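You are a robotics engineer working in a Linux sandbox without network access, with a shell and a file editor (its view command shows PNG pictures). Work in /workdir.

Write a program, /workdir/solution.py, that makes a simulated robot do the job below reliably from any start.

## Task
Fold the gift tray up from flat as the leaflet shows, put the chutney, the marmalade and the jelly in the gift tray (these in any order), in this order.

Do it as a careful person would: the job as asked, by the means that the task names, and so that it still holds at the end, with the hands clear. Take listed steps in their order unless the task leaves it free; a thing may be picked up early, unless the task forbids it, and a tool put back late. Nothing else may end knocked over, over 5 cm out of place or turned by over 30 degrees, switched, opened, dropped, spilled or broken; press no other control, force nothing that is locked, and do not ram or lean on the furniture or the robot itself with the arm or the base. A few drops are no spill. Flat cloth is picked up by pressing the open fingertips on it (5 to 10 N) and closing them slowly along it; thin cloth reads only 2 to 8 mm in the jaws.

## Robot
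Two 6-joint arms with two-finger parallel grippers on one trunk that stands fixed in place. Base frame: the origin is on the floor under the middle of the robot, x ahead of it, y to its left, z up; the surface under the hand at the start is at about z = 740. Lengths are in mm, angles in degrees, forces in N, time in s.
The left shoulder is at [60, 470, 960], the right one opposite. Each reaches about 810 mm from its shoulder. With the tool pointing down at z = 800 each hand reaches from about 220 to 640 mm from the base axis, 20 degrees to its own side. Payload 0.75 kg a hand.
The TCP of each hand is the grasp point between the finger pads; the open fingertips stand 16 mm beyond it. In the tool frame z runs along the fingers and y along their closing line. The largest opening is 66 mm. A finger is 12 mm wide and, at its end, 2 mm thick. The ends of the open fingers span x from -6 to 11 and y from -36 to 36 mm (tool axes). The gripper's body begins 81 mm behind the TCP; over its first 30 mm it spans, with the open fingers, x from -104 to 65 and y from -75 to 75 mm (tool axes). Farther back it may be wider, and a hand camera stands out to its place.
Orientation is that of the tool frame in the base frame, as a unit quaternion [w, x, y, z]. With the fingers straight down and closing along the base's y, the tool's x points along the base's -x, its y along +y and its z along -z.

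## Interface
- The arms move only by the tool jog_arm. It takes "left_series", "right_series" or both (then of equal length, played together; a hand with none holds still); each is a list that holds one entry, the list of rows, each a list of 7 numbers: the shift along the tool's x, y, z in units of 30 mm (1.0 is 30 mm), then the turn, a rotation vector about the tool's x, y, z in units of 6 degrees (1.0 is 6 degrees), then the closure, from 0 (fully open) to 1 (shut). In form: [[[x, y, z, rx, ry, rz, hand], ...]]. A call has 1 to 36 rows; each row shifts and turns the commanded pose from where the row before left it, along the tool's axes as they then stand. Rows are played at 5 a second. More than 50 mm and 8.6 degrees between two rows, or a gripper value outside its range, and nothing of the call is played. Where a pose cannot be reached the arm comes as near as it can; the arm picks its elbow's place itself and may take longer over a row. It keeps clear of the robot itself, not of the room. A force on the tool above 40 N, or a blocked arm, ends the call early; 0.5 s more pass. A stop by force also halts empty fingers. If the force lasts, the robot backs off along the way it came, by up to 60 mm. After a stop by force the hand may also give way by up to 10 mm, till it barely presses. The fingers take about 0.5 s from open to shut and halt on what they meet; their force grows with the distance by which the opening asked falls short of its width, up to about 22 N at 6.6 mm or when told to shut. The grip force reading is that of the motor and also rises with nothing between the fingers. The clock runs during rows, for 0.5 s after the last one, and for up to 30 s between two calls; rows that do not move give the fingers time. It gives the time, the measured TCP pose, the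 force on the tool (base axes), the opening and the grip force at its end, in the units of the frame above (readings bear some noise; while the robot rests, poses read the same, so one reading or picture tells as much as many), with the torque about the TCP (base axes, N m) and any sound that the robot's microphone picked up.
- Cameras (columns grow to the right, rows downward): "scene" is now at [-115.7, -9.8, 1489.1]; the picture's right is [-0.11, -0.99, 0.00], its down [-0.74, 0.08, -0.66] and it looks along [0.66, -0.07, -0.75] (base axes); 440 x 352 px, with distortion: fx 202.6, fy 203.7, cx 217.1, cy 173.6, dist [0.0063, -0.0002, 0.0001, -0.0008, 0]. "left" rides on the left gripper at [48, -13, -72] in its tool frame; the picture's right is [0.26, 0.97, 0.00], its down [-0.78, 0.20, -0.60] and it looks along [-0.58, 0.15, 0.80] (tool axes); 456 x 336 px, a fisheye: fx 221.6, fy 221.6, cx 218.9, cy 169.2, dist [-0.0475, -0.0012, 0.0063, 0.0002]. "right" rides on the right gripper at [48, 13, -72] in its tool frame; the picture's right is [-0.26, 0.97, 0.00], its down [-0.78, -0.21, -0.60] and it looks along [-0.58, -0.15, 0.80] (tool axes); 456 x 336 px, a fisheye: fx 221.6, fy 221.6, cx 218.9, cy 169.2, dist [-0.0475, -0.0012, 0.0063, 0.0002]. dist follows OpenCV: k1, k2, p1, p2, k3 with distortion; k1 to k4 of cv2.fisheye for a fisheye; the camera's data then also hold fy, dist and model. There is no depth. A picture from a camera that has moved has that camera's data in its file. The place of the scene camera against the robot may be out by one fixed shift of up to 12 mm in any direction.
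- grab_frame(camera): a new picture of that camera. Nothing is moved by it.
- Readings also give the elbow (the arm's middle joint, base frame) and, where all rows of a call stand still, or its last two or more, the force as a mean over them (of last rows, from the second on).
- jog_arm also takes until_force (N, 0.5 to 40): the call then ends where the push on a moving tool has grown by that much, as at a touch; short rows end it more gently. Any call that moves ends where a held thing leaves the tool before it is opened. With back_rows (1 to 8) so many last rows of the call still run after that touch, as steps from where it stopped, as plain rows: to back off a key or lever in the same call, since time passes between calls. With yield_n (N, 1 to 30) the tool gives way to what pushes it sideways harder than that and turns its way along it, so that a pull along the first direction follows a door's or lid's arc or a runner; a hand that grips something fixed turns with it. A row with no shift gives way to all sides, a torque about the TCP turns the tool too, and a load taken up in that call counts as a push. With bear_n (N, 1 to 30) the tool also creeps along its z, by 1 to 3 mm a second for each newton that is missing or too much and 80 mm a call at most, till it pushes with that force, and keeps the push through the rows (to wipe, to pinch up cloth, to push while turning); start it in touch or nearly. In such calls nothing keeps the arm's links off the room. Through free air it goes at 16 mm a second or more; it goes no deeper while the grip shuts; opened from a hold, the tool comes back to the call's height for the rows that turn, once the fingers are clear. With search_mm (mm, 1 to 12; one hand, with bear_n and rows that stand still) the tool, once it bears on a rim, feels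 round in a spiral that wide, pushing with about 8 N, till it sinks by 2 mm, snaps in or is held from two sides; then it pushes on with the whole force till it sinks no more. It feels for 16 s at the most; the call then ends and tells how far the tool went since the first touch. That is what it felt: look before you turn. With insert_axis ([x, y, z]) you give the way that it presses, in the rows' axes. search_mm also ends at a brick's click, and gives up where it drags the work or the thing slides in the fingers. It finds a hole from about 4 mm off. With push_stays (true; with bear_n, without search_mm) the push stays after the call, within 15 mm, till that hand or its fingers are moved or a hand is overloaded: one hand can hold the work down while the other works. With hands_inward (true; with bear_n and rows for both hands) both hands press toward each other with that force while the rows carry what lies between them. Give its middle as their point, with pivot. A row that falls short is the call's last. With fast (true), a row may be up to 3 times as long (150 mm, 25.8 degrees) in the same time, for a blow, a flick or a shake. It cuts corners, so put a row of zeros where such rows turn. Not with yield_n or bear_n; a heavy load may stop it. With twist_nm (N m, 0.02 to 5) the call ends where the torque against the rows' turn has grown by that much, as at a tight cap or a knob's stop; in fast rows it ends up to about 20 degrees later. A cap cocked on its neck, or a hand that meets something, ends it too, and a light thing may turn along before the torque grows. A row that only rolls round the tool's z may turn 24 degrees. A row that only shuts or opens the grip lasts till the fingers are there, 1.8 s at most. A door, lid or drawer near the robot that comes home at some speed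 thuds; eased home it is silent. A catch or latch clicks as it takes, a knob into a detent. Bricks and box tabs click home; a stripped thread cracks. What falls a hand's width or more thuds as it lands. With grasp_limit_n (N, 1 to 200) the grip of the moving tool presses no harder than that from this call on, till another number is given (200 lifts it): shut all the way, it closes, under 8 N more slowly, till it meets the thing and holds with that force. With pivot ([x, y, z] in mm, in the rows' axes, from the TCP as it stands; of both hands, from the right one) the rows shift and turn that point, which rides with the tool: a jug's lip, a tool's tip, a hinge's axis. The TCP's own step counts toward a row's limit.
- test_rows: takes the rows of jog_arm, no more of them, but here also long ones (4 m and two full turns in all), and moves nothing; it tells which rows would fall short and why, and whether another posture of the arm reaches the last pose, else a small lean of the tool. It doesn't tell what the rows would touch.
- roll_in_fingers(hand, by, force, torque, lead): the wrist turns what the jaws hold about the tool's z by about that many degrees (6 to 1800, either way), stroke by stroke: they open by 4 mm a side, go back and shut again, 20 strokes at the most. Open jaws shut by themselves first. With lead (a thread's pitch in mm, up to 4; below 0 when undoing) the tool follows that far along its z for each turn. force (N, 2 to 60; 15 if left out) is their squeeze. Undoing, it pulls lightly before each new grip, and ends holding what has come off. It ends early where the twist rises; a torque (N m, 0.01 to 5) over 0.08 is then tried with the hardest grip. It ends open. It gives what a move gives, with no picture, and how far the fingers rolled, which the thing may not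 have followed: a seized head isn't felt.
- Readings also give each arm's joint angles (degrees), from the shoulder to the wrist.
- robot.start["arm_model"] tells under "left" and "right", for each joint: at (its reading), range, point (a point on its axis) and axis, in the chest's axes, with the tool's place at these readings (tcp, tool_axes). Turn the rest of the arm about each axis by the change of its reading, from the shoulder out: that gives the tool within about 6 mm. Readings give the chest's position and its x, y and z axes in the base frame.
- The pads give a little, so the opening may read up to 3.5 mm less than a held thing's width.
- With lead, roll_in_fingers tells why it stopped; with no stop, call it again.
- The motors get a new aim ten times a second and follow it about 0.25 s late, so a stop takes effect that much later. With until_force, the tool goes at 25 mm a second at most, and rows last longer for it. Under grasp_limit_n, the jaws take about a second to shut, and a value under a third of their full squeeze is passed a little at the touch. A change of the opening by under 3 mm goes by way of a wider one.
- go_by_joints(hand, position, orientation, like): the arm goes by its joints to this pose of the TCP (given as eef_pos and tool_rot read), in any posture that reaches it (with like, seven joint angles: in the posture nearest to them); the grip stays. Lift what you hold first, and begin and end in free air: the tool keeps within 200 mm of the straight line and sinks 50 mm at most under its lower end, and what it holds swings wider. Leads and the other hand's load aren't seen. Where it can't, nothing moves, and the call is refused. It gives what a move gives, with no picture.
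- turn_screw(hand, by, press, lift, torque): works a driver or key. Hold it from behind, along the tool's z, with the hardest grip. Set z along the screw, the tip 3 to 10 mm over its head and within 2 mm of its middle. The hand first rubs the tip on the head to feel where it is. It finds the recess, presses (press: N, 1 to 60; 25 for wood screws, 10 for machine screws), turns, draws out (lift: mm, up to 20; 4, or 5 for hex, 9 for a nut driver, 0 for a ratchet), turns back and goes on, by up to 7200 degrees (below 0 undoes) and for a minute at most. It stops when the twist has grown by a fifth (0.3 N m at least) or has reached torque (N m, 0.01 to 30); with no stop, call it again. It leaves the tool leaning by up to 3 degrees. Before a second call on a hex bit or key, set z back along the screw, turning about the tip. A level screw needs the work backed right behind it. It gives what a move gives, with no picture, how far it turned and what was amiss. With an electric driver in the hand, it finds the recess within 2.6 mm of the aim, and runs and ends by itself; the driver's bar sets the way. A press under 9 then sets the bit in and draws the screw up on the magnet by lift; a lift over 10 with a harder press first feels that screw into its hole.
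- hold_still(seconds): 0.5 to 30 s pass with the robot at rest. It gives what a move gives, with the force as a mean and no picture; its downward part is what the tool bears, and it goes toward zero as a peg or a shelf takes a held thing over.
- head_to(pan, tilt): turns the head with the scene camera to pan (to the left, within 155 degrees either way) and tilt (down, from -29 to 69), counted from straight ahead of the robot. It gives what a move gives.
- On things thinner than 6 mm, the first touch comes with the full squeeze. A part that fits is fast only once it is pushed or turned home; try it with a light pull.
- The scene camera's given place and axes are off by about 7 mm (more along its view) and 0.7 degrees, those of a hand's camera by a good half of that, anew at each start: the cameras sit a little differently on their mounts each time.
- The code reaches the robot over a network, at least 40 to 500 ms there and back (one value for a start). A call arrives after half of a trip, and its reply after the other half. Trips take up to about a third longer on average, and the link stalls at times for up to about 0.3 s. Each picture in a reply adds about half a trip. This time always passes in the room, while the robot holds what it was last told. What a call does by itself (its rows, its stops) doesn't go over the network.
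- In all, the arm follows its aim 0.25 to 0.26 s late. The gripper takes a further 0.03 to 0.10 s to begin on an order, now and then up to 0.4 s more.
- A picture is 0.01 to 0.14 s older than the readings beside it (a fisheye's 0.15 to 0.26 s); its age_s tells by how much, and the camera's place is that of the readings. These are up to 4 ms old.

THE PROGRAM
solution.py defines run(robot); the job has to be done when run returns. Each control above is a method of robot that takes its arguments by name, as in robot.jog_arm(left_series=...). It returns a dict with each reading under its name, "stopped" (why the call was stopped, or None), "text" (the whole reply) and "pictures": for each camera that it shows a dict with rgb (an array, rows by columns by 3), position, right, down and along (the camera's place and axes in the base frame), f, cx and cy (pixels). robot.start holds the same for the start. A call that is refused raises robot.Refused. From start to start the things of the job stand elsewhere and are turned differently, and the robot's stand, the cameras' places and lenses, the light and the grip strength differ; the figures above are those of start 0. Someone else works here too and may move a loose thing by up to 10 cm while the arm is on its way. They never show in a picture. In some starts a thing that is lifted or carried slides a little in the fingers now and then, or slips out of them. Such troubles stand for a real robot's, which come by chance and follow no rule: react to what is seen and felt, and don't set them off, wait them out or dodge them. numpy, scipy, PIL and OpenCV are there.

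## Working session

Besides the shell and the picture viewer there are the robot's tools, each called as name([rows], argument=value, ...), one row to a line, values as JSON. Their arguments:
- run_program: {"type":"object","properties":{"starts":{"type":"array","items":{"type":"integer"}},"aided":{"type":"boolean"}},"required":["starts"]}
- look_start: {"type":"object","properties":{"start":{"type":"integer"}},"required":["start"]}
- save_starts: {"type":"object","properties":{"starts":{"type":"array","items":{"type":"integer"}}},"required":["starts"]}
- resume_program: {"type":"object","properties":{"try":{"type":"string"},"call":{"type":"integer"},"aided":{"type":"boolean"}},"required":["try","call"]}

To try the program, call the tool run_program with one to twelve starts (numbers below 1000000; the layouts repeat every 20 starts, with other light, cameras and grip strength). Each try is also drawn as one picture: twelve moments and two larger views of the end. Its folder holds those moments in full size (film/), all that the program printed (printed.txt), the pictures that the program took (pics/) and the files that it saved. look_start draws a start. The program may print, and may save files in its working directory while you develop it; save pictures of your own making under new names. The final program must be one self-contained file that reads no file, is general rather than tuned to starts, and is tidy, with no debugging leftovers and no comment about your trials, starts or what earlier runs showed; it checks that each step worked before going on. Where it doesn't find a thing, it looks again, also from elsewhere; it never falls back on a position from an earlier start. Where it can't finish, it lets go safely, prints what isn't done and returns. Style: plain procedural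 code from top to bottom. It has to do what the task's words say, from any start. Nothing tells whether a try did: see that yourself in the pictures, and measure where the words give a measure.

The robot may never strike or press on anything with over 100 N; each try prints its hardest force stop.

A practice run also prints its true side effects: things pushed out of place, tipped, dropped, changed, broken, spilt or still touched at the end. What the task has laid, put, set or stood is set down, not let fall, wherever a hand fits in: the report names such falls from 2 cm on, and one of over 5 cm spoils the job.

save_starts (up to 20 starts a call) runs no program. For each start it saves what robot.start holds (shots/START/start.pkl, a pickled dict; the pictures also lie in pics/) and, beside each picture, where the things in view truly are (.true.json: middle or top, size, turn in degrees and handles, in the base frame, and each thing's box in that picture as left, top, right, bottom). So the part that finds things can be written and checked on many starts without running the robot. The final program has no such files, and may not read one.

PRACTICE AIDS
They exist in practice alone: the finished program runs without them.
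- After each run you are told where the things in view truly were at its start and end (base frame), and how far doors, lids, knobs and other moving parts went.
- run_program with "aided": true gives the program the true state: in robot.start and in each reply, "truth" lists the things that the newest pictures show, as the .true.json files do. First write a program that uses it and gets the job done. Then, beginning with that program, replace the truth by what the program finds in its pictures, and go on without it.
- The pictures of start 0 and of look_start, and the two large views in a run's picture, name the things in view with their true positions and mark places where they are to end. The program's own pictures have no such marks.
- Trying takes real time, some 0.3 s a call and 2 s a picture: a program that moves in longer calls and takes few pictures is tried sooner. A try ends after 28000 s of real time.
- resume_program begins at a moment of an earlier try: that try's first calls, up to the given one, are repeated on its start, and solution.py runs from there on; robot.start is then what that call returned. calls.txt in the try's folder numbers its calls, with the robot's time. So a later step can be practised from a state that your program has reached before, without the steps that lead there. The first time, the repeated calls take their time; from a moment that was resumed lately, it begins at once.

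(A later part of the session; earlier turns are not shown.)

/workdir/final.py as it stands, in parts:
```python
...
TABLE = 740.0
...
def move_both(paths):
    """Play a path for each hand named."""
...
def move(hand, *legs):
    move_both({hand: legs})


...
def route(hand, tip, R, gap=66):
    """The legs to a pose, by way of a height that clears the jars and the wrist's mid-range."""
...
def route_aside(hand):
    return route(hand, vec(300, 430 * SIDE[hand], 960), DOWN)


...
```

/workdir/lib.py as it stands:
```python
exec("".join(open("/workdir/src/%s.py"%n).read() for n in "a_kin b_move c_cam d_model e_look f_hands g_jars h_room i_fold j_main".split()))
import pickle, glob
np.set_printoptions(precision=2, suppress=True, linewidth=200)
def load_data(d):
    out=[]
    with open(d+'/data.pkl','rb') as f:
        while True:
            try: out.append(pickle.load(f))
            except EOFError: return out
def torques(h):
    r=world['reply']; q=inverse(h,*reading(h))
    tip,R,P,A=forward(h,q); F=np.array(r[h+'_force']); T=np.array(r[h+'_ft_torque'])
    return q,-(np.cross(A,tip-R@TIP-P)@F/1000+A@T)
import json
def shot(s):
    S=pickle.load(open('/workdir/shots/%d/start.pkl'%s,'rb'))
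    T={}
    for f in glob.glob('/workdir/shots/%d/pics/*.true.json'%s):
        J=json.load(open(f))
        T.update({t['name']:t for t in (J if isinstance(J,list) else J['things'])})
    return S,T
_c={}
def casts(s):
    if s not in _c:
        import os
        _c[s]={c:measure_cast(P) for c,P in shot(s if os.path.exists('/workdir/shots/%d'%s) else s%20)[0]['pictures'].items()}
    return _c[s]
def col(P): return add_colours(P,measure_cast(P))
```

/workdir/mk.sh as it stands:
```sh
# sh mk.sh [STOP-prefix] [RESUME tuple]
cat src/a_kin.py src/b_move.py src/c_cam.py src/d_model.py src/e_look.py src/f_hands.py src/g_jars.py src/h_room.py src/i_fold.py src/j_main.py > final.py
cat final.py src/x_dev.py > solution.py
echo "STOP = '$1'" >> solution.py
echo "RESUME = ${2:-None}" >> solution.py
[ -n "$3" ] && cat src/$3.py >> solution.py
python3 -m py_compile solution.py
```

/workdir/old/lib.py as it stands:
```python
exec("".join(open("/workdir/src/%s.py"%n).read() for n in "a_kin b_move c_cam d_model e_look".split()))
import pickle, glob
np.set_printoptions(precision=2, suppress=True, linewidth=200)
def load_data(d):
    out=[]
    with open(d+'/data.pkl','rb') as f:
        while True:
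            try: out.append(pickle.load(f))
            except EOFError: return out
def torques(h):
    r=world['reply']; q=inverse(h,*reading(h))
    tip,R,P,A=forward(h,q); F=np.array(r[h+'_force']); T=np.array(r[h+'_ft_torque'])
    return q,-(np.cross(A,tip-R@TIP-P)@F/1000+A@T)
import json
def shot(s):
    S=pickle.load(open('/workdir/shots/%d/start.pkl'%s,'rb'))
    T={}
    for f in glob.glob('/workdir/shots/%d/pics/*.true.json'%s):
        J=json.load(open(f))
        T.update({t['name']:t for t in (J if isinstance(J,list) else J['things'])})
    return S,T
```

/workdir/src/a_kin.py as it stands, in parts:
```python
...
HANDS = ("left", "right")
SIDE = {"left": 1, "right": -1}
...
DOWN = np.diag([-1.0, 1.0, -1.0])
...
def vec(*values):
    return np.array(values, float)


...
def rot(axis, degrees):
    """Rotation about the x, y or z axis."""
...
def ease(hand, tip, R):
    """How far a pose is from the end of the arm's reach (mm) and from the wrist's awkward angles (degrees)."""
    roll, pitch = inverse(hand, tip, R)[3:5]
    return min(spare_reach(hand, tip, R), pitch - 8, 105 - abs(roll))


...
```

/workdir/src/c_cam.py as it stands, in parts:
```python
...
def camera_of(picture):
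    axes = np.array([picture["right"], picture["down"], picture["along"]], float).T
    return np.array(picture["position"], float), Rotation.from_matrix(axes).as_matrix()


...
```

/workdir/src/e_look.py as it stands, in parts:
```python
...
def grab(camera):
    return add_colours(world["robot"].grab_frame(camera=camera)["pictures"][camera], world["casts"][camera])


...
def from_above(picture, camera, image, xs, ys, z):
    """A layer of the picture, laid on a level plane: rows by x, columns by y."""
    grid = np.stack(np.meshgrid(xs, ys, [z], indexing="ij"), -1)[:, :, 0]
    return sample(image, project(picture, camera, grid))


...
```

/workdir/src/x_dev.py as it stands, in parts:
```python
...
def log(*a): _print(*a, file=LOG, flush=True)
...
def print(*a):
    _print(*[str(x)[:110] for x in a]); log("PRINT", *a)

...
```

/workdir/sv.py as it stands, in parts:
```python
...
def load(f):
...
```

View /workdir/v/a.png

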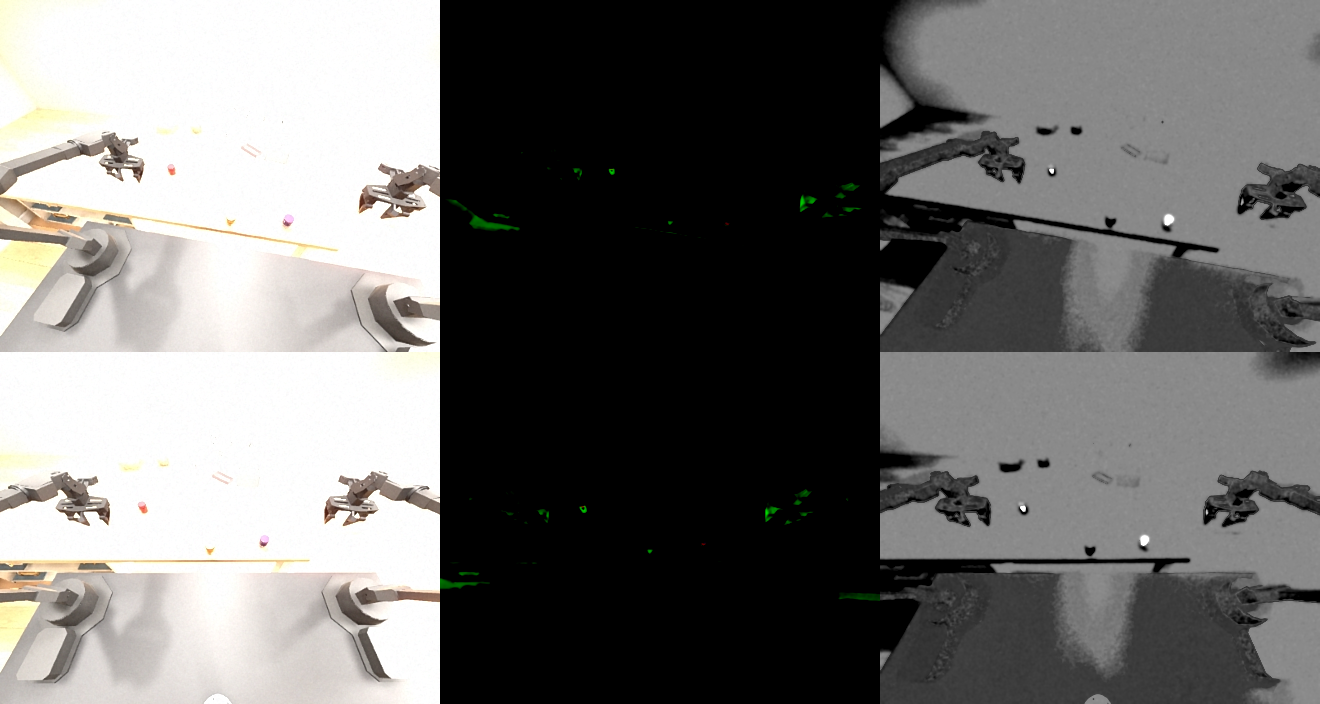

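```bash
cd /workdir && cat src/c_cam.py | head -50; cat > t51.py <<'E'
from sv import *
seen={}
for f in sorted(glob.glob('runs/0[3-5]*/snap_001.pkl')):
    S=pickle.load(open(f,'rb'))
    if S['cam']=='scene': seen[f.split('start')[1].split('/')[0]]=S['pic']
for d in glob.glob('shots/*/start.pkl'): seen['s'+d.split('/')[1]]=pickle.load(open(d,'rb'))['pictures']['scene']
rows=[]
for k,P in seen.items():
    g=P['rgb'].astype('f4').mean(2); cam=camera_of(P)
    t=np.stack([from_above(P,cam,P['rgb'][...,c].astype('f4'),np.arange(340,650,8.),np.arange(-300,300,8.),TABLE).ravel() for c in range(3)])
    lin=(g/255)**2.2
    rows.append((np.median(t[1]),k,np.median(t,1).round(),np.mean(t[0]>252).round(2),np.mean(t[1]>252).round(2),g.mean().round(),np.median(g).round(),np.exp(np.log(g+1).mean()).round(),cam[0].round(),round(np.degrees(np.arcsin(-cam[1][2,2])))))
rows.sort(key=lambda r:-r[0]); print(len(rows))
for r in rows[:14]+rows[len(rows)//2:len(rows)//2+3]+rows[-4:]: print(*r[1:])
E
python3 t51.py
```

```text
# ---- Cameras

def camera_of(picture):
    axes = np.array([picture["right"], picture["down"], picture["along"]], float).T
    return np.array(picture["position"], float), Rotation.from_matrix(axes).as_matrix()


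def to_pixels(picture, points):
    """Pixels of points given in the camera's axes."""
    k = picture["dist"]
    x, y, z = np.moveaxis(points, -1, 0)
    if picture["model"] == "fisheye":
        r = np.maximum(np.hypot(x, y), 1e-9)
        t = np.minimum(np.arctan2(r, z), 1.9)
        scale = t * (1 + k[0] * t ** 2 + k[1] * t ** 4 + k[2] * t ** 6 + k[3] * t ** 8) / r
        u, v = x * scale, y * scale
    else:
        x, y = x / np.maximum(z, 1), y / np.maximum(z, 1)
        r2 = np.minimum(x * x + y * y, 6)
        scale = 1 + k[0] * r2 + k[1] * r2 ** 2 + k[4] * r2 ** 3
        u = x * scale + 2 * k[2] * x * y + k[3] * (r2 + 2 * x * x)
        v = y * scale + 2 * k[3] * x * y + k[2] * (r2 + 2 * y * y)
    return np.stack([picture["f"] * u + picture["cx"], picture["fy"] * v + picture["cy"]], -1)


def project(picture, camera, points):
    return to_pixels(picture, (np.asarray(points, float) - camera[0]) @ camera[1])


def rays(picture, pixels):
    """Unit rays of pixels, in the camera's axes."""
    K = np.array([[picture["f"], 0, picture["cx"]], [0, picture["fy"], picture["cy"]], [0, 0, 1]], float)
    undistort = cv2.fisheye.undistortPoints if picture["model"] == "fisheye" else cv2.undistortPoints
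    flat = undistort(np.array(pixels, float).reshape(-1, 1, 2), K, np.array(picture["dist"], float)).reshape(-1, 2)
    d = np.c_[flat, np.ones(len(flat))]
    return d / np.linalg.norm(d, axis=1, keepdims=True)


def sample(image, pixels):
    pixels = np.asarray(pixels, np.float32)
    flat = pixels if pixels.ndim == 3 else pixels[None]
    values = cv2.remap(image, flat[..., 0], flat[..., 1], cv2.INTER_LINEAR)
    return values if pixels.ndim == 3 else values[0]
129
225 [255. 255. 255.] 0.96 0.95 233.0 253.0 230.0 [-114.   16. 1494.] 46
s108 [255. 247. 198.] 0.82 0.37 162.0 180.0 149.0 [-136.   15. 1468.] 63
123 [254. 236. 208.] 0.82 0.02 150.0 152.0 139.0 [-130.   12. 1473.] 60
143 [254. 236. 202.] 0.74 0.02 171.0 187.0 160.0 [-127.  -17. 1478.] 56
s123 [254. 234. 208.] 0.76 0.02 145.0 147.0 132.0 [-130.   12. 1473.] 60
190 [254. 227. 176.] 0.77 0.01 171.0 200.0 159.0 [-114.    7. 1492.] 47
179 [254. 227. 185.] 0.76 0.02 162.0 189.0 146.0 [-128.  -19. 1476.] 57
185 [254. 227. 194.] 0.84 0.0 153.0 161.0 143.0 [-128.   -7. 1475.] 58
106 [251. 224. 201.] 0.46 0.0 153.0 167.0 142.0 [-124.  -13. 1480.] 54
172 [254. 222. 176.] 0.73 0.0 137.0 140.0 125.0 [-140.    4. 1465.] 66
173 [254. 221. 189.] 0.76 0.0 151.0 168.0 139.0 [-120.   -4. 1483.] 52
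8 [254. 219. 182.] 0.73 0.0 147.0 155.0 138.0 [-121.   18. 1484.] 52
162 [252. 219. 177.] 0.4 0.0 144.0 154.0 134.0 [-133.   14. 1471.] 61
16 [254. 219. 176.] 0.79 0.0 154.0 166.0 141.0 [-109.    8. 1500.] 42
s125 [237. 192. 159.] 0.16 0.0 132.0 128.0 120.0 [-113.    2. 1492.] 47
119 [244. 188. 147.] 0.17 0.0 136.0 156.0 125.0 [-120.  -14. 1484.] 52
187 [231. 188. 154.] 0.0 0.0 147.0 165.0 137.0 [-113.  -18. 1495.] 45
178 [188. 145. 121.] 0.0 0.0 115.0 123.0 104.0 [-122.   -2. 1481.] 54
s117 [167. 143. 127.] 0.0 0.0 125.0 135.0 112.0 [-122.  -34. 1488.] 49
s103 [176. 141. 112.] 0.0 0.0 110.0 115.0 97.0 [-134.    1. 1469.] 63
180 [186. 139. 116.] 0.0 0.0 113.0 113.0 98.0 [-124.  -13. 1480.] 54
```

View /workdir/runs/059_start225/film.png

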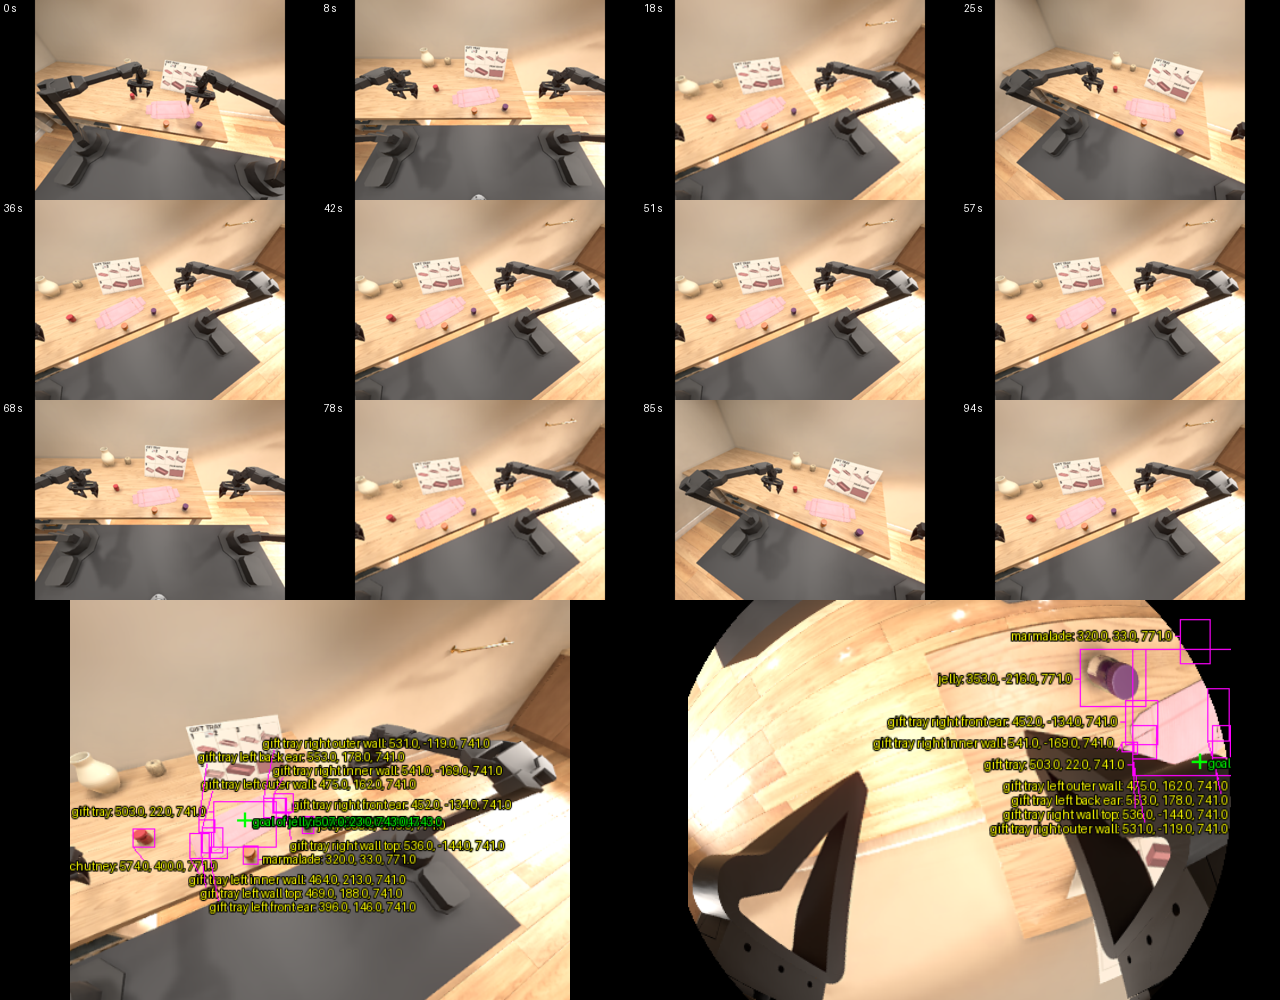

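```bash
cd /workdir && ls runs/059_start225/ runs/059_start225/pics | head -70 | tr '\n' ' '; python3 - <<'E'
import pickle,glob,numpy as np,cv2
for f in sorted(glob.glob('/workdir/runs/059_start225/snap_*.pkl')):
    S=pickle.load(open(f,'rb')); P=S['pic']; g=P['rgb'].mean(2)
    print(f[-7:-4],S['world']['reply']['clock'],S['world']['reply']['head pan, tilt'],g.mean().round(),(g>250).mean().round(2),np.percentile(g,1))
print([k for k in P], S['world']['reply']['text'][-300:])
E
```

```text
runs/059_start225/: calls.txt data.pkl film film.png log.txt pics printed.txt snap_001.pkl snap_002.pkl snap_003.pkl snap_004.pkl snap_005.pkl snap_006.pkl snap_007.pkl snap_008.pkl snap_009.pkl snap_010.pkl snap_011.pkl snap_012.pkl snap_013.pkl snap_014.pkl snap_015.pkl snap_016.pkl snap_017.pkl snap_018.pkl snap_019.pkl snap_020.pkl snap_021.pkl snap_022.pkl snap_023.pkl snap_024.pkl solution.py stage2.pkl  runs/059_start225/pics: 000_left.json 000_left.png 000_right.json 000_right.png 000_scene.json 000_scene.png 005_scene.json 005_scene.png 007_scene.json 007_scene.png 009_scene.json 009_scene.png 011_scene.json 011_scene.png 020_scene.json 020_scene.png 022_scene.json 022_scene.png 024_scene.json 024_scene.png 026_scene.json 026_scene.png 035_scene.json 035_scene.png 037_scene.json 037_scene.png 039_scene.json 039_scene.png 041_scene.json 041_scene.png 050_scene.json 050_scene.png 052_scene.json 052_scene.png 001 6.0 [10.0, 45.8] 233.0 0.63 83.0
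002 7.8 [-0.1, 51.9] 231.0 0.61 81.0
003 9.8 [25.0, 48.0] 237.0 0.65 95.0
004 12.1 [-24.9, 48.0] 239.0 0.68 95.66666666666667
005 20.7 [-24.9, 48.0] 239.0 0.68 95.0
006 22.9 [0.1, 51.9] 232.0 0.61 81.66666666666667
007 24.9 [25.1, 48.0] 238.0 0.65 94.66666666666667
008 27.2 [-25.1, 48.0] 239.0 0.68 94.66666666666667
009 35.7 [-25.1, 48.0] 239.0 0.68 95.33333333333333
010 37.8 [0.1, 52.0] 231.0 0.61 81.66666666666667
011 39.9 [25.1, 48.1] 237.0 0.65 94.33333333333333
012 42.2 [-25.1, 48.1] 239.0 0.68 95.66666666666667
013 50.6 [-25.1, 48.1] 239.0 0.68 95.0
014 52.6 [0.0, 52.0] 231.0 0.61 81.33333333333333
015 54.7 [25.1, 48.0] 238.0 0.65 94.66666666666667
016 57.0 [-24.9, 48.0] 239.0 0.68 95.0
017 65.7 [-25.0, 48.0] 239.0 0.68 95.66666666666667
018 67.8 [0.1, 52.1] 231.0 0.6 81.33333333333333
019 69.9 [25.0, 48.0] 237.0 0.65 94.66666666666667
020 72.2 [-25.1, 48.0] 239.0 0.68 96.0
021 80.7 [-25.1, 48.0] 239.0 0.68 95.33333333333333
022 82.7 [0.1, 52.0] 231.0 0.61 81.33333333333333
023 85.1 [24.9, 47.9] 237.0 0.65 93.66666666666667
024 87.3 [-25.0, 47.9] 239.0 0.68 94.66666666666667
['position', 'right', 'down', 'along', 'f', 'cx', 'cy', 'fy', 'dist', 'model', 'age_s', 'rgb'] ht_ft_torque: [0.06, 0.0, 0.07]
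right_width: 65.9
right_finger_force: 0.0
right_joint angles: [9.0, -17.9, 0.0, 125.6, 0.2, 72.8, 9.3]
right_elbow: [24.9, -476.0, 1263.9]
chest position: [-0.0, -0.0, 960.1]
chest axes: [[1.0, 0.0, 0.0], [0.0, 1.0, 0.0], [0.0, 0.0, 1.0]]
head pan, tilt: [-25.0, 47.9]
```

save_starts(starts=[225])

```text
shots/225: start.pkl, pics/000_scene.true.json, pics/000_right.true.json, pics/000_left.true.json
```

```bash
cd /workdir && python3 - <<'E'
import pickle,numpy as np,cv2
S=pickle.load(open('shots/225/start.pkl','rb'))
ims=[cv2.resize(S['pictures'][c]['rgb'][...,::-1],(440,330)) for c in ('scene','left','right')]
cv2.imwrite('v/a.png',np.hstack(ims))
E
ls shots | wc -l
```

```text
61
```

View /workdir/v/a.png

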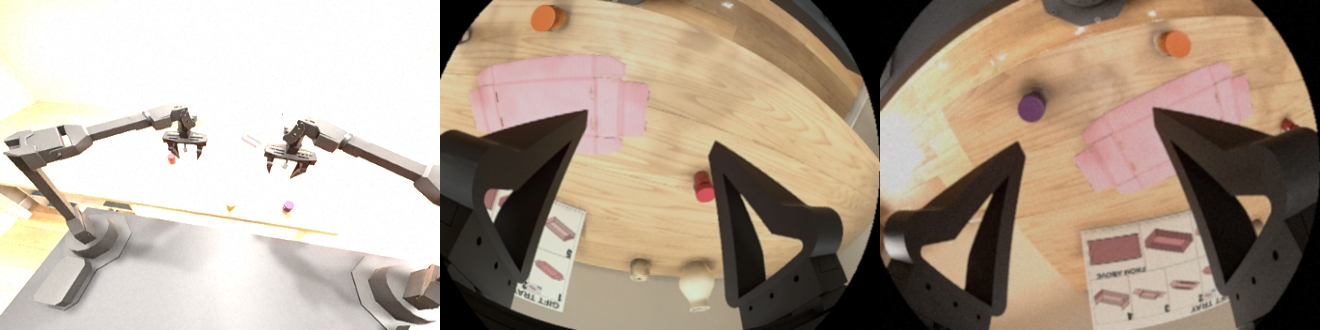

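save_starts(starts=[400,401,402,403,404,405,406,407,408,409,410,411,412,413,414,415,416,417,418,419])

```text
shots/400: start.pkl, pics/000_scene.true.json, pics/000_right.true.json, pics/000_left.true.json
shots/401: start.pkl, pics/000_scene.true.json, pics/000_right.true.json, pics/000_left.true.json
shots/402: start.pkl, pics/000_scene.true.json, pics/000_right.true.json, pics/000_left.true.json
shots/403: start.pkl, pics/000_scene.true.json, pics/000_right.true.json, pics/000_left.true.json
shots/404: start.pkl, pics/000_scene.true.json, pics/000_right.true.json, pics/000_left.true.json
shots/405: start.pkl, pics/000_scene.true.json, pics/000_right.true.json, pics/000_left.true.json
shots/406: start.pkl, pics/000_scene.true.json, pics/000_right.true.json, pics/000_left.true.json
shots/407: start.pkl, pics/000_scene.true.json, pics/000_right.true.json, pics/000_left.true.json
shots/408: start.pkl, pics/000_scene.true.json, pics/000_right.true.json, pics/000_left.true.json
shots/409: start.pkl, pics/000_scene.true.json, pics/000_right.true.json, pics/000_left.true.json
shots/410: start.pkl, pics/000_scene.true.json, pics/000_right.true.json, pics/000_left.true.json
shots/411: start.pkl, pics/000_scene.true.json, pics/000_right.true.json, pics/000_left.true.json
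shots/412: start.pkl, pics/000_scene.true.json, pics/000_right.true.json, pics/000_left.true.json
shots/413: start.pkl, pics/000_scene.true.json, pics/000_right.true.json, pics/000_left.true.json
shots/414: start.pkl, pics/000_scene.true.json, pics/000_right.true.json, pics/000_left.true.json
shots/415: start.pkl, pics/000_scene.true.json, pics/000_right.true.json, pics/000_left.true.json
shots/416: start.pkl, pics/000_scene.true.json, pics/000_right.true.json, pics/000_left.true.json
shots/417: start.pkl, pics/000_scene.true.json, pics/000_right.true.json, pics/000_left.true.json
shots/418: start.pkl, pics/000_scene.true.json, pics/000_right.true.json, pics/000_left.true.json
shots/419: start.pkl, pics/000_scene.true.json, pics/000_right.true.json, pics/000_left.true.json
```

save_starts(starts=[420,421,422,423,424,425,426,427,428,429,430,431,432,433,434,435,436,437,438,439])

```text
shots/420: start.pkl, pics/000_scene.true.json, pics/000_right.true.json, pics/000_left.true.json
shots/421: start.pkl, pics/000_scene.true.json, pics/000_right.true.json, pics/000_left.true.json
shots/422: start.pkl, pics/000_scene.true.json, pics/000_right.true.json, pics/000_left.true.json
shots/423: start.pkl, pics/000_scene.true.json, pics/000_right.true.json, pics/000_left.true.json
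shots/424: start.pkl, pics/000_scene.true.json, pics/000_right.true.json, pics/000_left.true.json
shots/425: start.pkl, pics/000_scene.true.json, pics/000_right.true.json, pics/000_left.true.json
shots/426: start.pkl, pics/000_scene.true.json, pics/000_right.true.json, pics/000_left.true.json
shots/427: start.pkl, pics/000_scene.true.json, pics/000_right.true.json, pics/000_left.true.json
shots/428: start.pkl, pics/000_scene.true.json, pics/000_right.true.json, pics/000_left.true.json
shots/429: start.pkl, pics/000_scene.true.json, pics/000_right.true.json, pics/000_left.true.json
shots/430: start.pkl, pics/000_scene.true.json, pics/000_right.true.json, pics/000_left.true.json
shots/431: start.pkl, pics/000_scene.true.json, pics/000_right.true.json, pics/000_left.true.json
shots/432: start.pkl, pics/000_scene.true.json, pics/000_right.true.json, pics/000_left.true.json
shots/433: start.pkl, pics/000_scene.true.json, pics/000_right.true.json, pics/000_left.true.json
shots/434: start.pkl, pics/000_scene.true.json, pics/000_right.true.json, pics/000_left.true.json
shots/435: start.pkl, pics/000_scene.true.json, pics/000_right.true.json, pics/000_left.true.json
shots/436: start.pkl, pics/000_scene.true.json, pics/000_right.true.json, pics/000_left.true.json
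shots/437: start.pkl, pics/000_scene.true.json, pics/000_right.true.json, pics/000_left.true.json
shots/438: start.pkl, pics/000_scene.true.json, pics/000_right.true.json, pics/000_left.true.json
shots/439: start.pkl, pics/000_scene.true.json, pics/000_right.true.json, pics/000_left.true.json
```

save_starts(starts=[440,441,442,443,444,445,446,447,448,449,450,451,452,453,454,455,456,457,458,459])

```text
shots/440: start.pkl, pics/000_scene.true.json, pics/000_right.true.json, pics/000_left.true.json
shots/441: start.pkl, pics/000_scene.true.json, pics/000_right.true.json, pics/000_left.true.json
shots/442: start.pkl, pics/000_scene.true.json, pics/000_right.true.json, pics/000_left.true.json
shots/443: start.pkl, pics/000_scene.true.json, pics/000_right.true.json, pics/000_left.true.json
shots/444: start.pkl, pics/000_scene.true.json, pics/000_right.true.json, pics/000_left.true.json
shots/445: start.pkl, pics/000_scene.true.json, pics/000_right.true.json, pics/000_left.true.json
shots/446: start.pkl, pics/000_scene.true.json, pics/000_right.true.json, pics/000_left.true.json
shots/447: start.pkl, pics/000_scene.true.json, pics/000_right.true.json, pics/000_left.true.json
shots/448: start.pkl, pics/000_scene.true.json, pics/000_right.true.json, pics/000_left.true.json
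shots/449: start.pkl, pics/000_scene.true.json, pics/000_right.true.json, pics/000_left.true.json
shots/450: start.pkl, pics/000_scene.true.json, pics/000_right.true.json, pics/000_left.true.json
shots/451: start.pkl, pics/000_scene.true.json, pics/000_right.true.json, pics/000_left.true.json
shots/452: start.pkl, pics/000_scene.true.json, pics/000_right.true.json, pics/000_left.true.json
shots/453: start.pkl, pics/000_scene.true.json, pics/000_right.true.json, pics/000_left.true.json
shots/454: start.pkl, pics/000_scene.true.json, pics/000_right.true.json, pics/000_left.true.json
shots/455: start.pkl, pics/000_scene.true.json, pics/000_right.true.json, pics/000_left.true.json
shots/456: start.pkl, pics/000_scene.true.json, pics/000_right.true.json, pics/000_left.true.json
shots/457: start.pkl, pics/000_scene.true.json, pics/000_right.true.json, pics/000_left.true.json
shots/458: start.pkl, pics/000_scene.true.json, pics/000_right.true.json, pics/000_left.true.json
shots/459: start.pkl, pics/000_scene.true.json, pics/000_right.true.json, pics/000_left.true.json
```

save_starts(starts=[460,461,462,463,464,465,466,467,468,469,470,471,472,473,474,475,476,477,478,479])

```text
shots/460: start.pkl, pics/000_scene.true.json, pics/000_right.true.json, pics/000_left.true.json
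shots/461: start.pkl, pics/000_scene.true.json, pics/000_right.true.json, pics/000_left.true.json
shots/462: start.pkl, pics/000_scene.true.json, pics/000_right.true.json, pics/000_left.true.json
shots/463: start.pkl, pics/000_scene.true.json, pics/000_right.true.json, pics/000_left.true.json
shots/464: start.pkl, pics/000_scene.true.json, pics/000_right.true.json, pics/000_left.true.json
shots/465: start.pkl, pics/000_scene.true.json, pics/000_right.true.json, pics/000_left.true.json
shots/466: start.pkl, pics/000_scene.true.json, pics/000_right.true.json, pics/000_left.true.json
shots/467: start.pkl, pics/000_scene.true.json, pics/000_right.true.json, pics/000_left.true.json
shots/468: start.pkl, pics/000_scene.true.json, pics/000_right.true.json, pics/000_left.true.json
shots/469: start.pkl, pics/000_scene.true.json, pics/000_right.true.json, pics/000_left.true.json
shots/470: start.pkl, pics/000_scene.true.json, pics/000_right.true.json, pics/000_left.true.json
shots/471: start.pkl, pics/000_scene.true.json, pics/000_right.true.json, pics/000_left.true.json
shots/472: start.pkl, pics/000_scene.true.json, pics/000_right.true.json, pics/000_left.true.json
shots/473: start.pkl, pics/000_scene.true.json, pics/000_right.true.json, pics/000_left.true.json
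shots/474: start.pkl, pics/000_scene.true.json, pics/000_right.true.json, pics/000_left.true.json
shots/475: start.pkl, pics/000_scene.true.json, pics/000_right.true.json, pics/000_left.true.json
shots/476: start.pkl, pics/000_scene.true.json, pics/000_right.true.json, pics/000_left.true.json
shots/477: start.pkl, pics/000_scene.true.json, pics/000_right.true.json, pics/000_left.true.json
shots/478: start.pkl, pics/000_scene.true.json, pics/000_right.true.json, pics/000_left.true.json
shots/479: start.pkl, pics/000_scene.true.json, pics/000_right.true.json, pics/000_left.true.json
```

save_starts(starts=[480,481,482,483,484,485,486,487,488,489,490,491,492,493,494,495,496,497,498,499])

```text
shots/480: start.pkl, pics/000_scene.true.json, pics/000_right.true.json, pics/000_left.true.json
shots/481: start.pkl, pics/000_scene.true.json, pics/000_right.true.json, pics/000_left.true.json
shots/482: start.pkl, pics/000_scene.true.json, pics/000_right.true.json, pics/000_left.true.json
shots/483: start.pkl, pics/000_scene.true.json, pics/000_right.true.json, pics/000_left.true.json
shots/484: start.pkl, pics/000_scene.true.json, pics/000_right.true.json, pics/000_left.true.json
shots/485: start.pkl, pics/000_scene.true.json, pics/000_right.true.json, pics/000_left.true.json
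shots/486: start.pkl, pics/000_scene.true.json, pics/000_right.true.json, pics/000_left.true.json
shots/487: start.pkl, pics/000_scene.true.json, pics/000_right.true.json, pics/000_left.true.json
shots/488: start.pkl, pics/000_scene.true.json, pics/000_right.true.json, pics/000_left.true.json
shots/489: start.pkl, pics/000_scene.true.json, pics/000_right.true.json, pics/000_left.true.json
shots/490: start.pkl, pics/000_scene.true.json, pics/000_right.true.json, pics/000_left.true.json
shots/491: start.pkl, pics/000_scene.true.json, pics/000_right.true.json, pics/000_left.true.json
shots/492: start.pkl, pics/000_scene.true.json, pics/000_right.true.json, pics/000_left.true.json
shots/493: start.pkl, pics/000_scene.true.json, pics/000_right.true.json, pics/000_left.true.json
shots/494: start.pkl, pics/000_scene.true.json, pics/000_right.true.json, pics/000_left.true.json
shots/495: start.pkl, pics/000_scene.true.json, pics/000_right.true.json, pics/000_left.true.json
shots/496: start.pkl, pics/000_scene.true.json, pics/000_right.true.json, pics/000_left.true.json
shots/497: start.pkl, pics/000_scene.true.json, pics/000_right.true.json, pics/000_left.true.json
shots/498: start.pkl, pics/000_scene.true.json, pics/000_right.true.json, pics/000_left.true.json
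shots/499: start.pkl, pics/000_scene.true.json, pics/000_right.true.json, pics/000_left.true.json
```

```bash
cd /workdir && cat > t52.py <<'E'
from sv import *
R={c:[] for c in ('scene','left','right')}
for d in glob.glob('shots/*/start.pkl'):
    S=pickle.load(open(d,'rb'))
    for c,P in S['pictures'].items():
        cam=camera_of(P)
        t=np.stack([from_above(P,cam,P['rgb'][...,k].astype('f4'),np.arange(340,650,8.),np.arange(-300,300,8.),TABLE).ravel() for k in range(3)])
        t=t[:,t[0]>0.6*np.percentile(t[0],95)]
        R[c].append((np.median(t[1]),d.split('/')[1],np.median(t,1).astype(int),P['rgb']))
ims=[]
for c,r in R.items():
    r.sort(key=lambda x:-x[0]); print(c,len(r),[(x[1],x[2].tolist()) for x in r[:5]+r[-3:]])
    ims.append(np.hstack([cv2.resize(x[3][...,::-1],(260,200),interpolation=cv2.INTER_AREA) for x in r[:4]+r[-1:]]))
cv2.imwrite('v/a.png',np.vstack(ims))
E
python3 t52.py; sed -n 20,60p lib.py
```

```text
scene 161 [('225', [254, 254, 254]), ('433', [254, 249, 205]), ('108', [254, 247, 199]), ('425', [253, 246, 198]), ('475', [254, 246, 225]), ('473', [200, 149, 115]), ('496', [177, 142, 114]), ('103', [176, 141, 112])]
left 161 [('461', [254, 254, 249]), ('489', [254, 252, 228]), ('121', [254, 252, 208]), ('8', [254, 240, 194]), ('412', [254, 235, 204]), ('473', [194, 147, 115]), ('440', [197, 145, 114]), ('485', [182, 141, 119])]
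right 161 [('123', [254, 254, 245]), ('400', [254, 248, 225]), ('17', [254, 238, 197]), ('8', [253, 233, 194]), ('412', [254, 232, 199]), ('495', [182, 142, 121]), ('103', [166, 131, 114]), ('490', [156, 123, 104])]
        T.update({t['name']:t for t in (J if isinstance(J,list) else J['things'])})
    return S,T
_c={}
def casts(s):
    if s not in _c:
        import os
        _c[s]={c:measure_cast(P) for c,P in shot(s if os.path.exists('/workdir/shots/%d'%s) else s%20)[0]['pictures'].items()}
    return _c[s]
def col(P): return add_colours(P,measure_cast(P))
```

View /workdir/v/a.png

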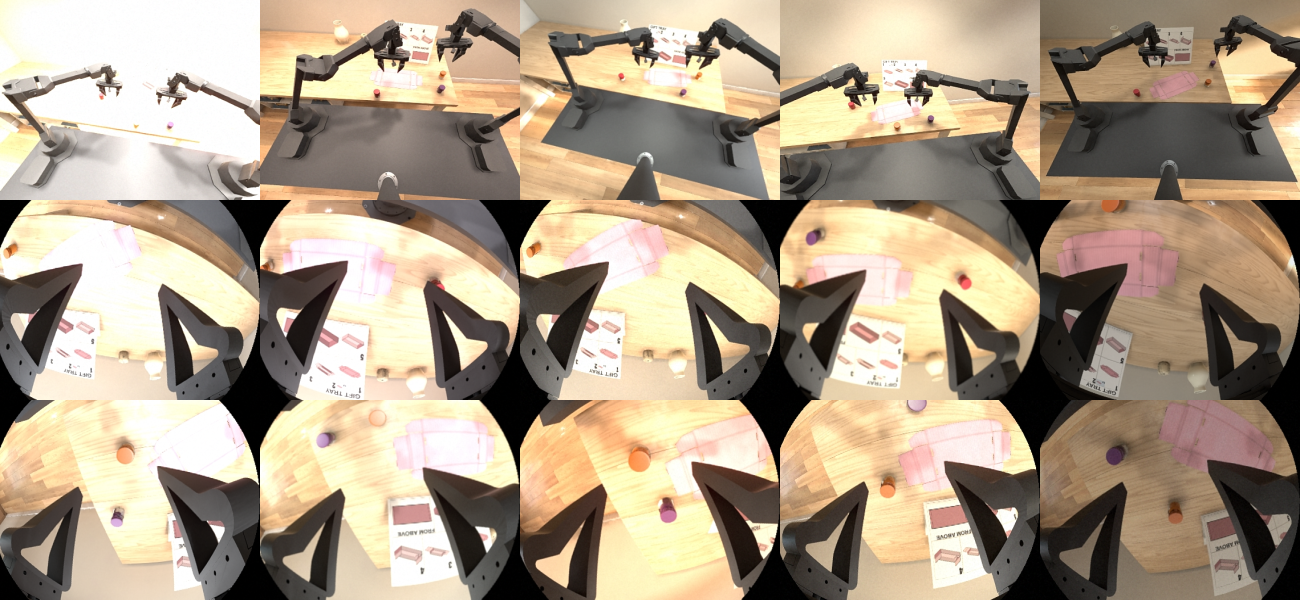

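```bash
cd /workdir && cat src/a_kin.py | sed -n 1,131p | grep -v '^$' | sed -n '1,22p;68,120p'; cat src/y4.py; python3 - <<'E'
from lib import *
S,T=shot(225)
for h in HANDS:
  for tip in ([240,200,1150],[240,200,1110],[250,150,1100]):
    for t in (15,22):
        R=rot('z',-10*SIDE[h])@rot('y',-t)@DOWN; p=vec(*tip)*[1,SIDE[h],1]
        print(h,tip,t,round(ease(h,p,R)),(p+R@vec(48,-13*SIDE[h],-88)).round(),(R@vec(-.58,.15*SIDE[h],.8)).round(2))
E
```

```text
"""Fold the gift tray up from flat and stand the chutney, the marmalade and the jelly in it.
The flat card is first slid to where both hands reach it, jars in the way being set aside. Then, as on the
leaflet, the long walls go up, the four ears go in, and each end wall is rolled over its ears till its tabs
click. Card springs back, so each crease is bent well beyond its final angle. Last, the jars are put in.
Each step is checked with a camera and tried again if it didn't work. Units: mm, degrees, N.
"""
import copy
import re
from contextlib import suppress
import cv2
import numpy as np
from scipy.spatial.transform import Rotation
# ---- Geometry of the arms
TABLE = 740.0
SIGNS = (-1, 1)
HANDS = ("left", "right")
SIDE = {"left": 1, "right": -1}
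OTHER = {"left": "right", "right": "left"}
TIP = np.array([4.3, 0.0, 16.0])
UP = np.array([0.0, 0.0, 1.0])
DOWN = np.diag([-1.0, 1.0, -1.0])
UPPER_ARM = np.array([59.55, 0.0, 300.0])
    a = np.degrees(np.arccos((upper ** 2 + d ** 2 - FOREARM ** 2) / (2 * upper * d)))
    b = np.degrees(np.arccos((FOREARM ** 2 + d ** 2 - upper ** 2) / (2 * FOREARM * d)))
    q0 = np.degrees(np.arctan2(w[1], w[0]))
    q1 = 90 - kink - rise - a
    q2 = 90 + b - rise - q1
    M = (rot("z", q0) @ rot("y", q1 + q2 - 90)).T @ R @ rot("y", -90)
    wrist = [np.arctan2(M[1, 0], -M[2, 0]), np.arccos(np.clip(M[0, 0], -1, 1)), np.arctan2(M[0, 1], M[0, 2])]
    return np.r_[q0, q1, q2, np.degrees(wrist)]
def spare_reach(hand, tip, R):
    return 572 - np.linalg.norm(tip - R @ WRIST_TO_TIP - shoulder(hand))
def ease(hand, tip, R):
    """How far a pose is from the end of the arm's reach (mm) and from the wrist's awkward angles (degrees)."""
    roll, pitch = inverse(hand, tip, R)[3:5]
    return min(spare_reach(hand, tip, R), pitch - 8, 105 - abs(roll))
def bearing(hand, point):
    """The direction from the shoulder to a point, in degrees."""
    x, y, _ = point - shoulder(hand)
    return np.degrees(np.arctan2(y, x))
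def within_reach(hand, tip, R):
    """The same tool axes, leaning to the hand's own side as far as it takes to get there and the table allows."""
    for _ in range(30):
        leaning = rot("x", -SIDE[hand]) @ R
        if spare_reach(hand, tip, R) > 14 or (GRIPPER_BODY @ leaning[2]).min() < 8:
            break
        R = leaning
    return R
def joint_torques(hand, q, force):
    """Joint torques (N m) of a force at the fingertips."""
    tip, _, points, axes = forward(hand, q)
    return np.cross(axes, tip - points) @ force / 1000
def fold_tray():
    look_round()
    for name in JARS[:2]:
        hand, R, _ = plan_carry(name, world["jars"][name])
        pick_up(hand, name, R)
        move(hand, to(arms[hand]["goal"][0] + 90 * UP))
        let_go()
def pack_jars(): pass
left [240, 200, 1150] 15 78 [ 170.  199. 1223.] [ 0.78  0.01 -0.62]
left [240, 200, 1150] 22 86 [ 161.  201. 1214.] [ 0.85  0.   -0.52]
left [240, 200, 1110] 15 83 [ 170.  199. 1183.] [ 0.78  0.01 -0.62]
left [240, 200, 1110] 22 79 [ 161.  201. 1174.] [ 0.85  0.   -0.52]
left [250, 150, 1100] 15 82 [ 180.  149. 1173.] [ 0.78  0.01 -0.62]
left [250, 150, 1100] 22 78 [ 171.  151. 1164.] [ 0.85  0.   -0.52]
right [240, 200, 1150] 15 78 [ 170. -199. 1223.] [ 0.78 -0.01 -0.62]
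right [240, 200, 1150] 22 86 [ 161. -201. 1214.] [ 0.85 -0.   -0.52]
right [240, 200, 1110] 15 83 [ 170. -199. 1183.] [ 0.78 -0.01 -0.62]
right [240, 200, 1110] 22 79 [ 161. -201. 1174.] [ 0.85 -0.   -0.52]
right [250, 150, 1100] 15 82 [ 180. -149. 1173.] [ 0.78 -0.01 -0.62]
right [250, 150, 1100] 22 78 [ 171. -151. 1164.] [ 0.85 -0.   -0.52]
```

```bash
cd /workdir && cp -r src src_059 && cat > src/y5.py <<'E'
def fold_tray():
    move_both({hand: route_aside(hand) for hand in HANDS})
    for hand in HANDS:
        for tip, spin in (((240, 200, 1130), -10), ((240, 60, 1130), 5)):
            move(hand, *route(hand, vec(*tip) * [1, SIDE[hand], 1], rot("z", spin * SIDE[hand]) @ rot("y", -22) @ DOWN))
            grab(hand)
        move(hand, *route_aside(hand))
def pack_jars(): pass
E
sh mk.sh "" None y5
```

```text
(no output)
```

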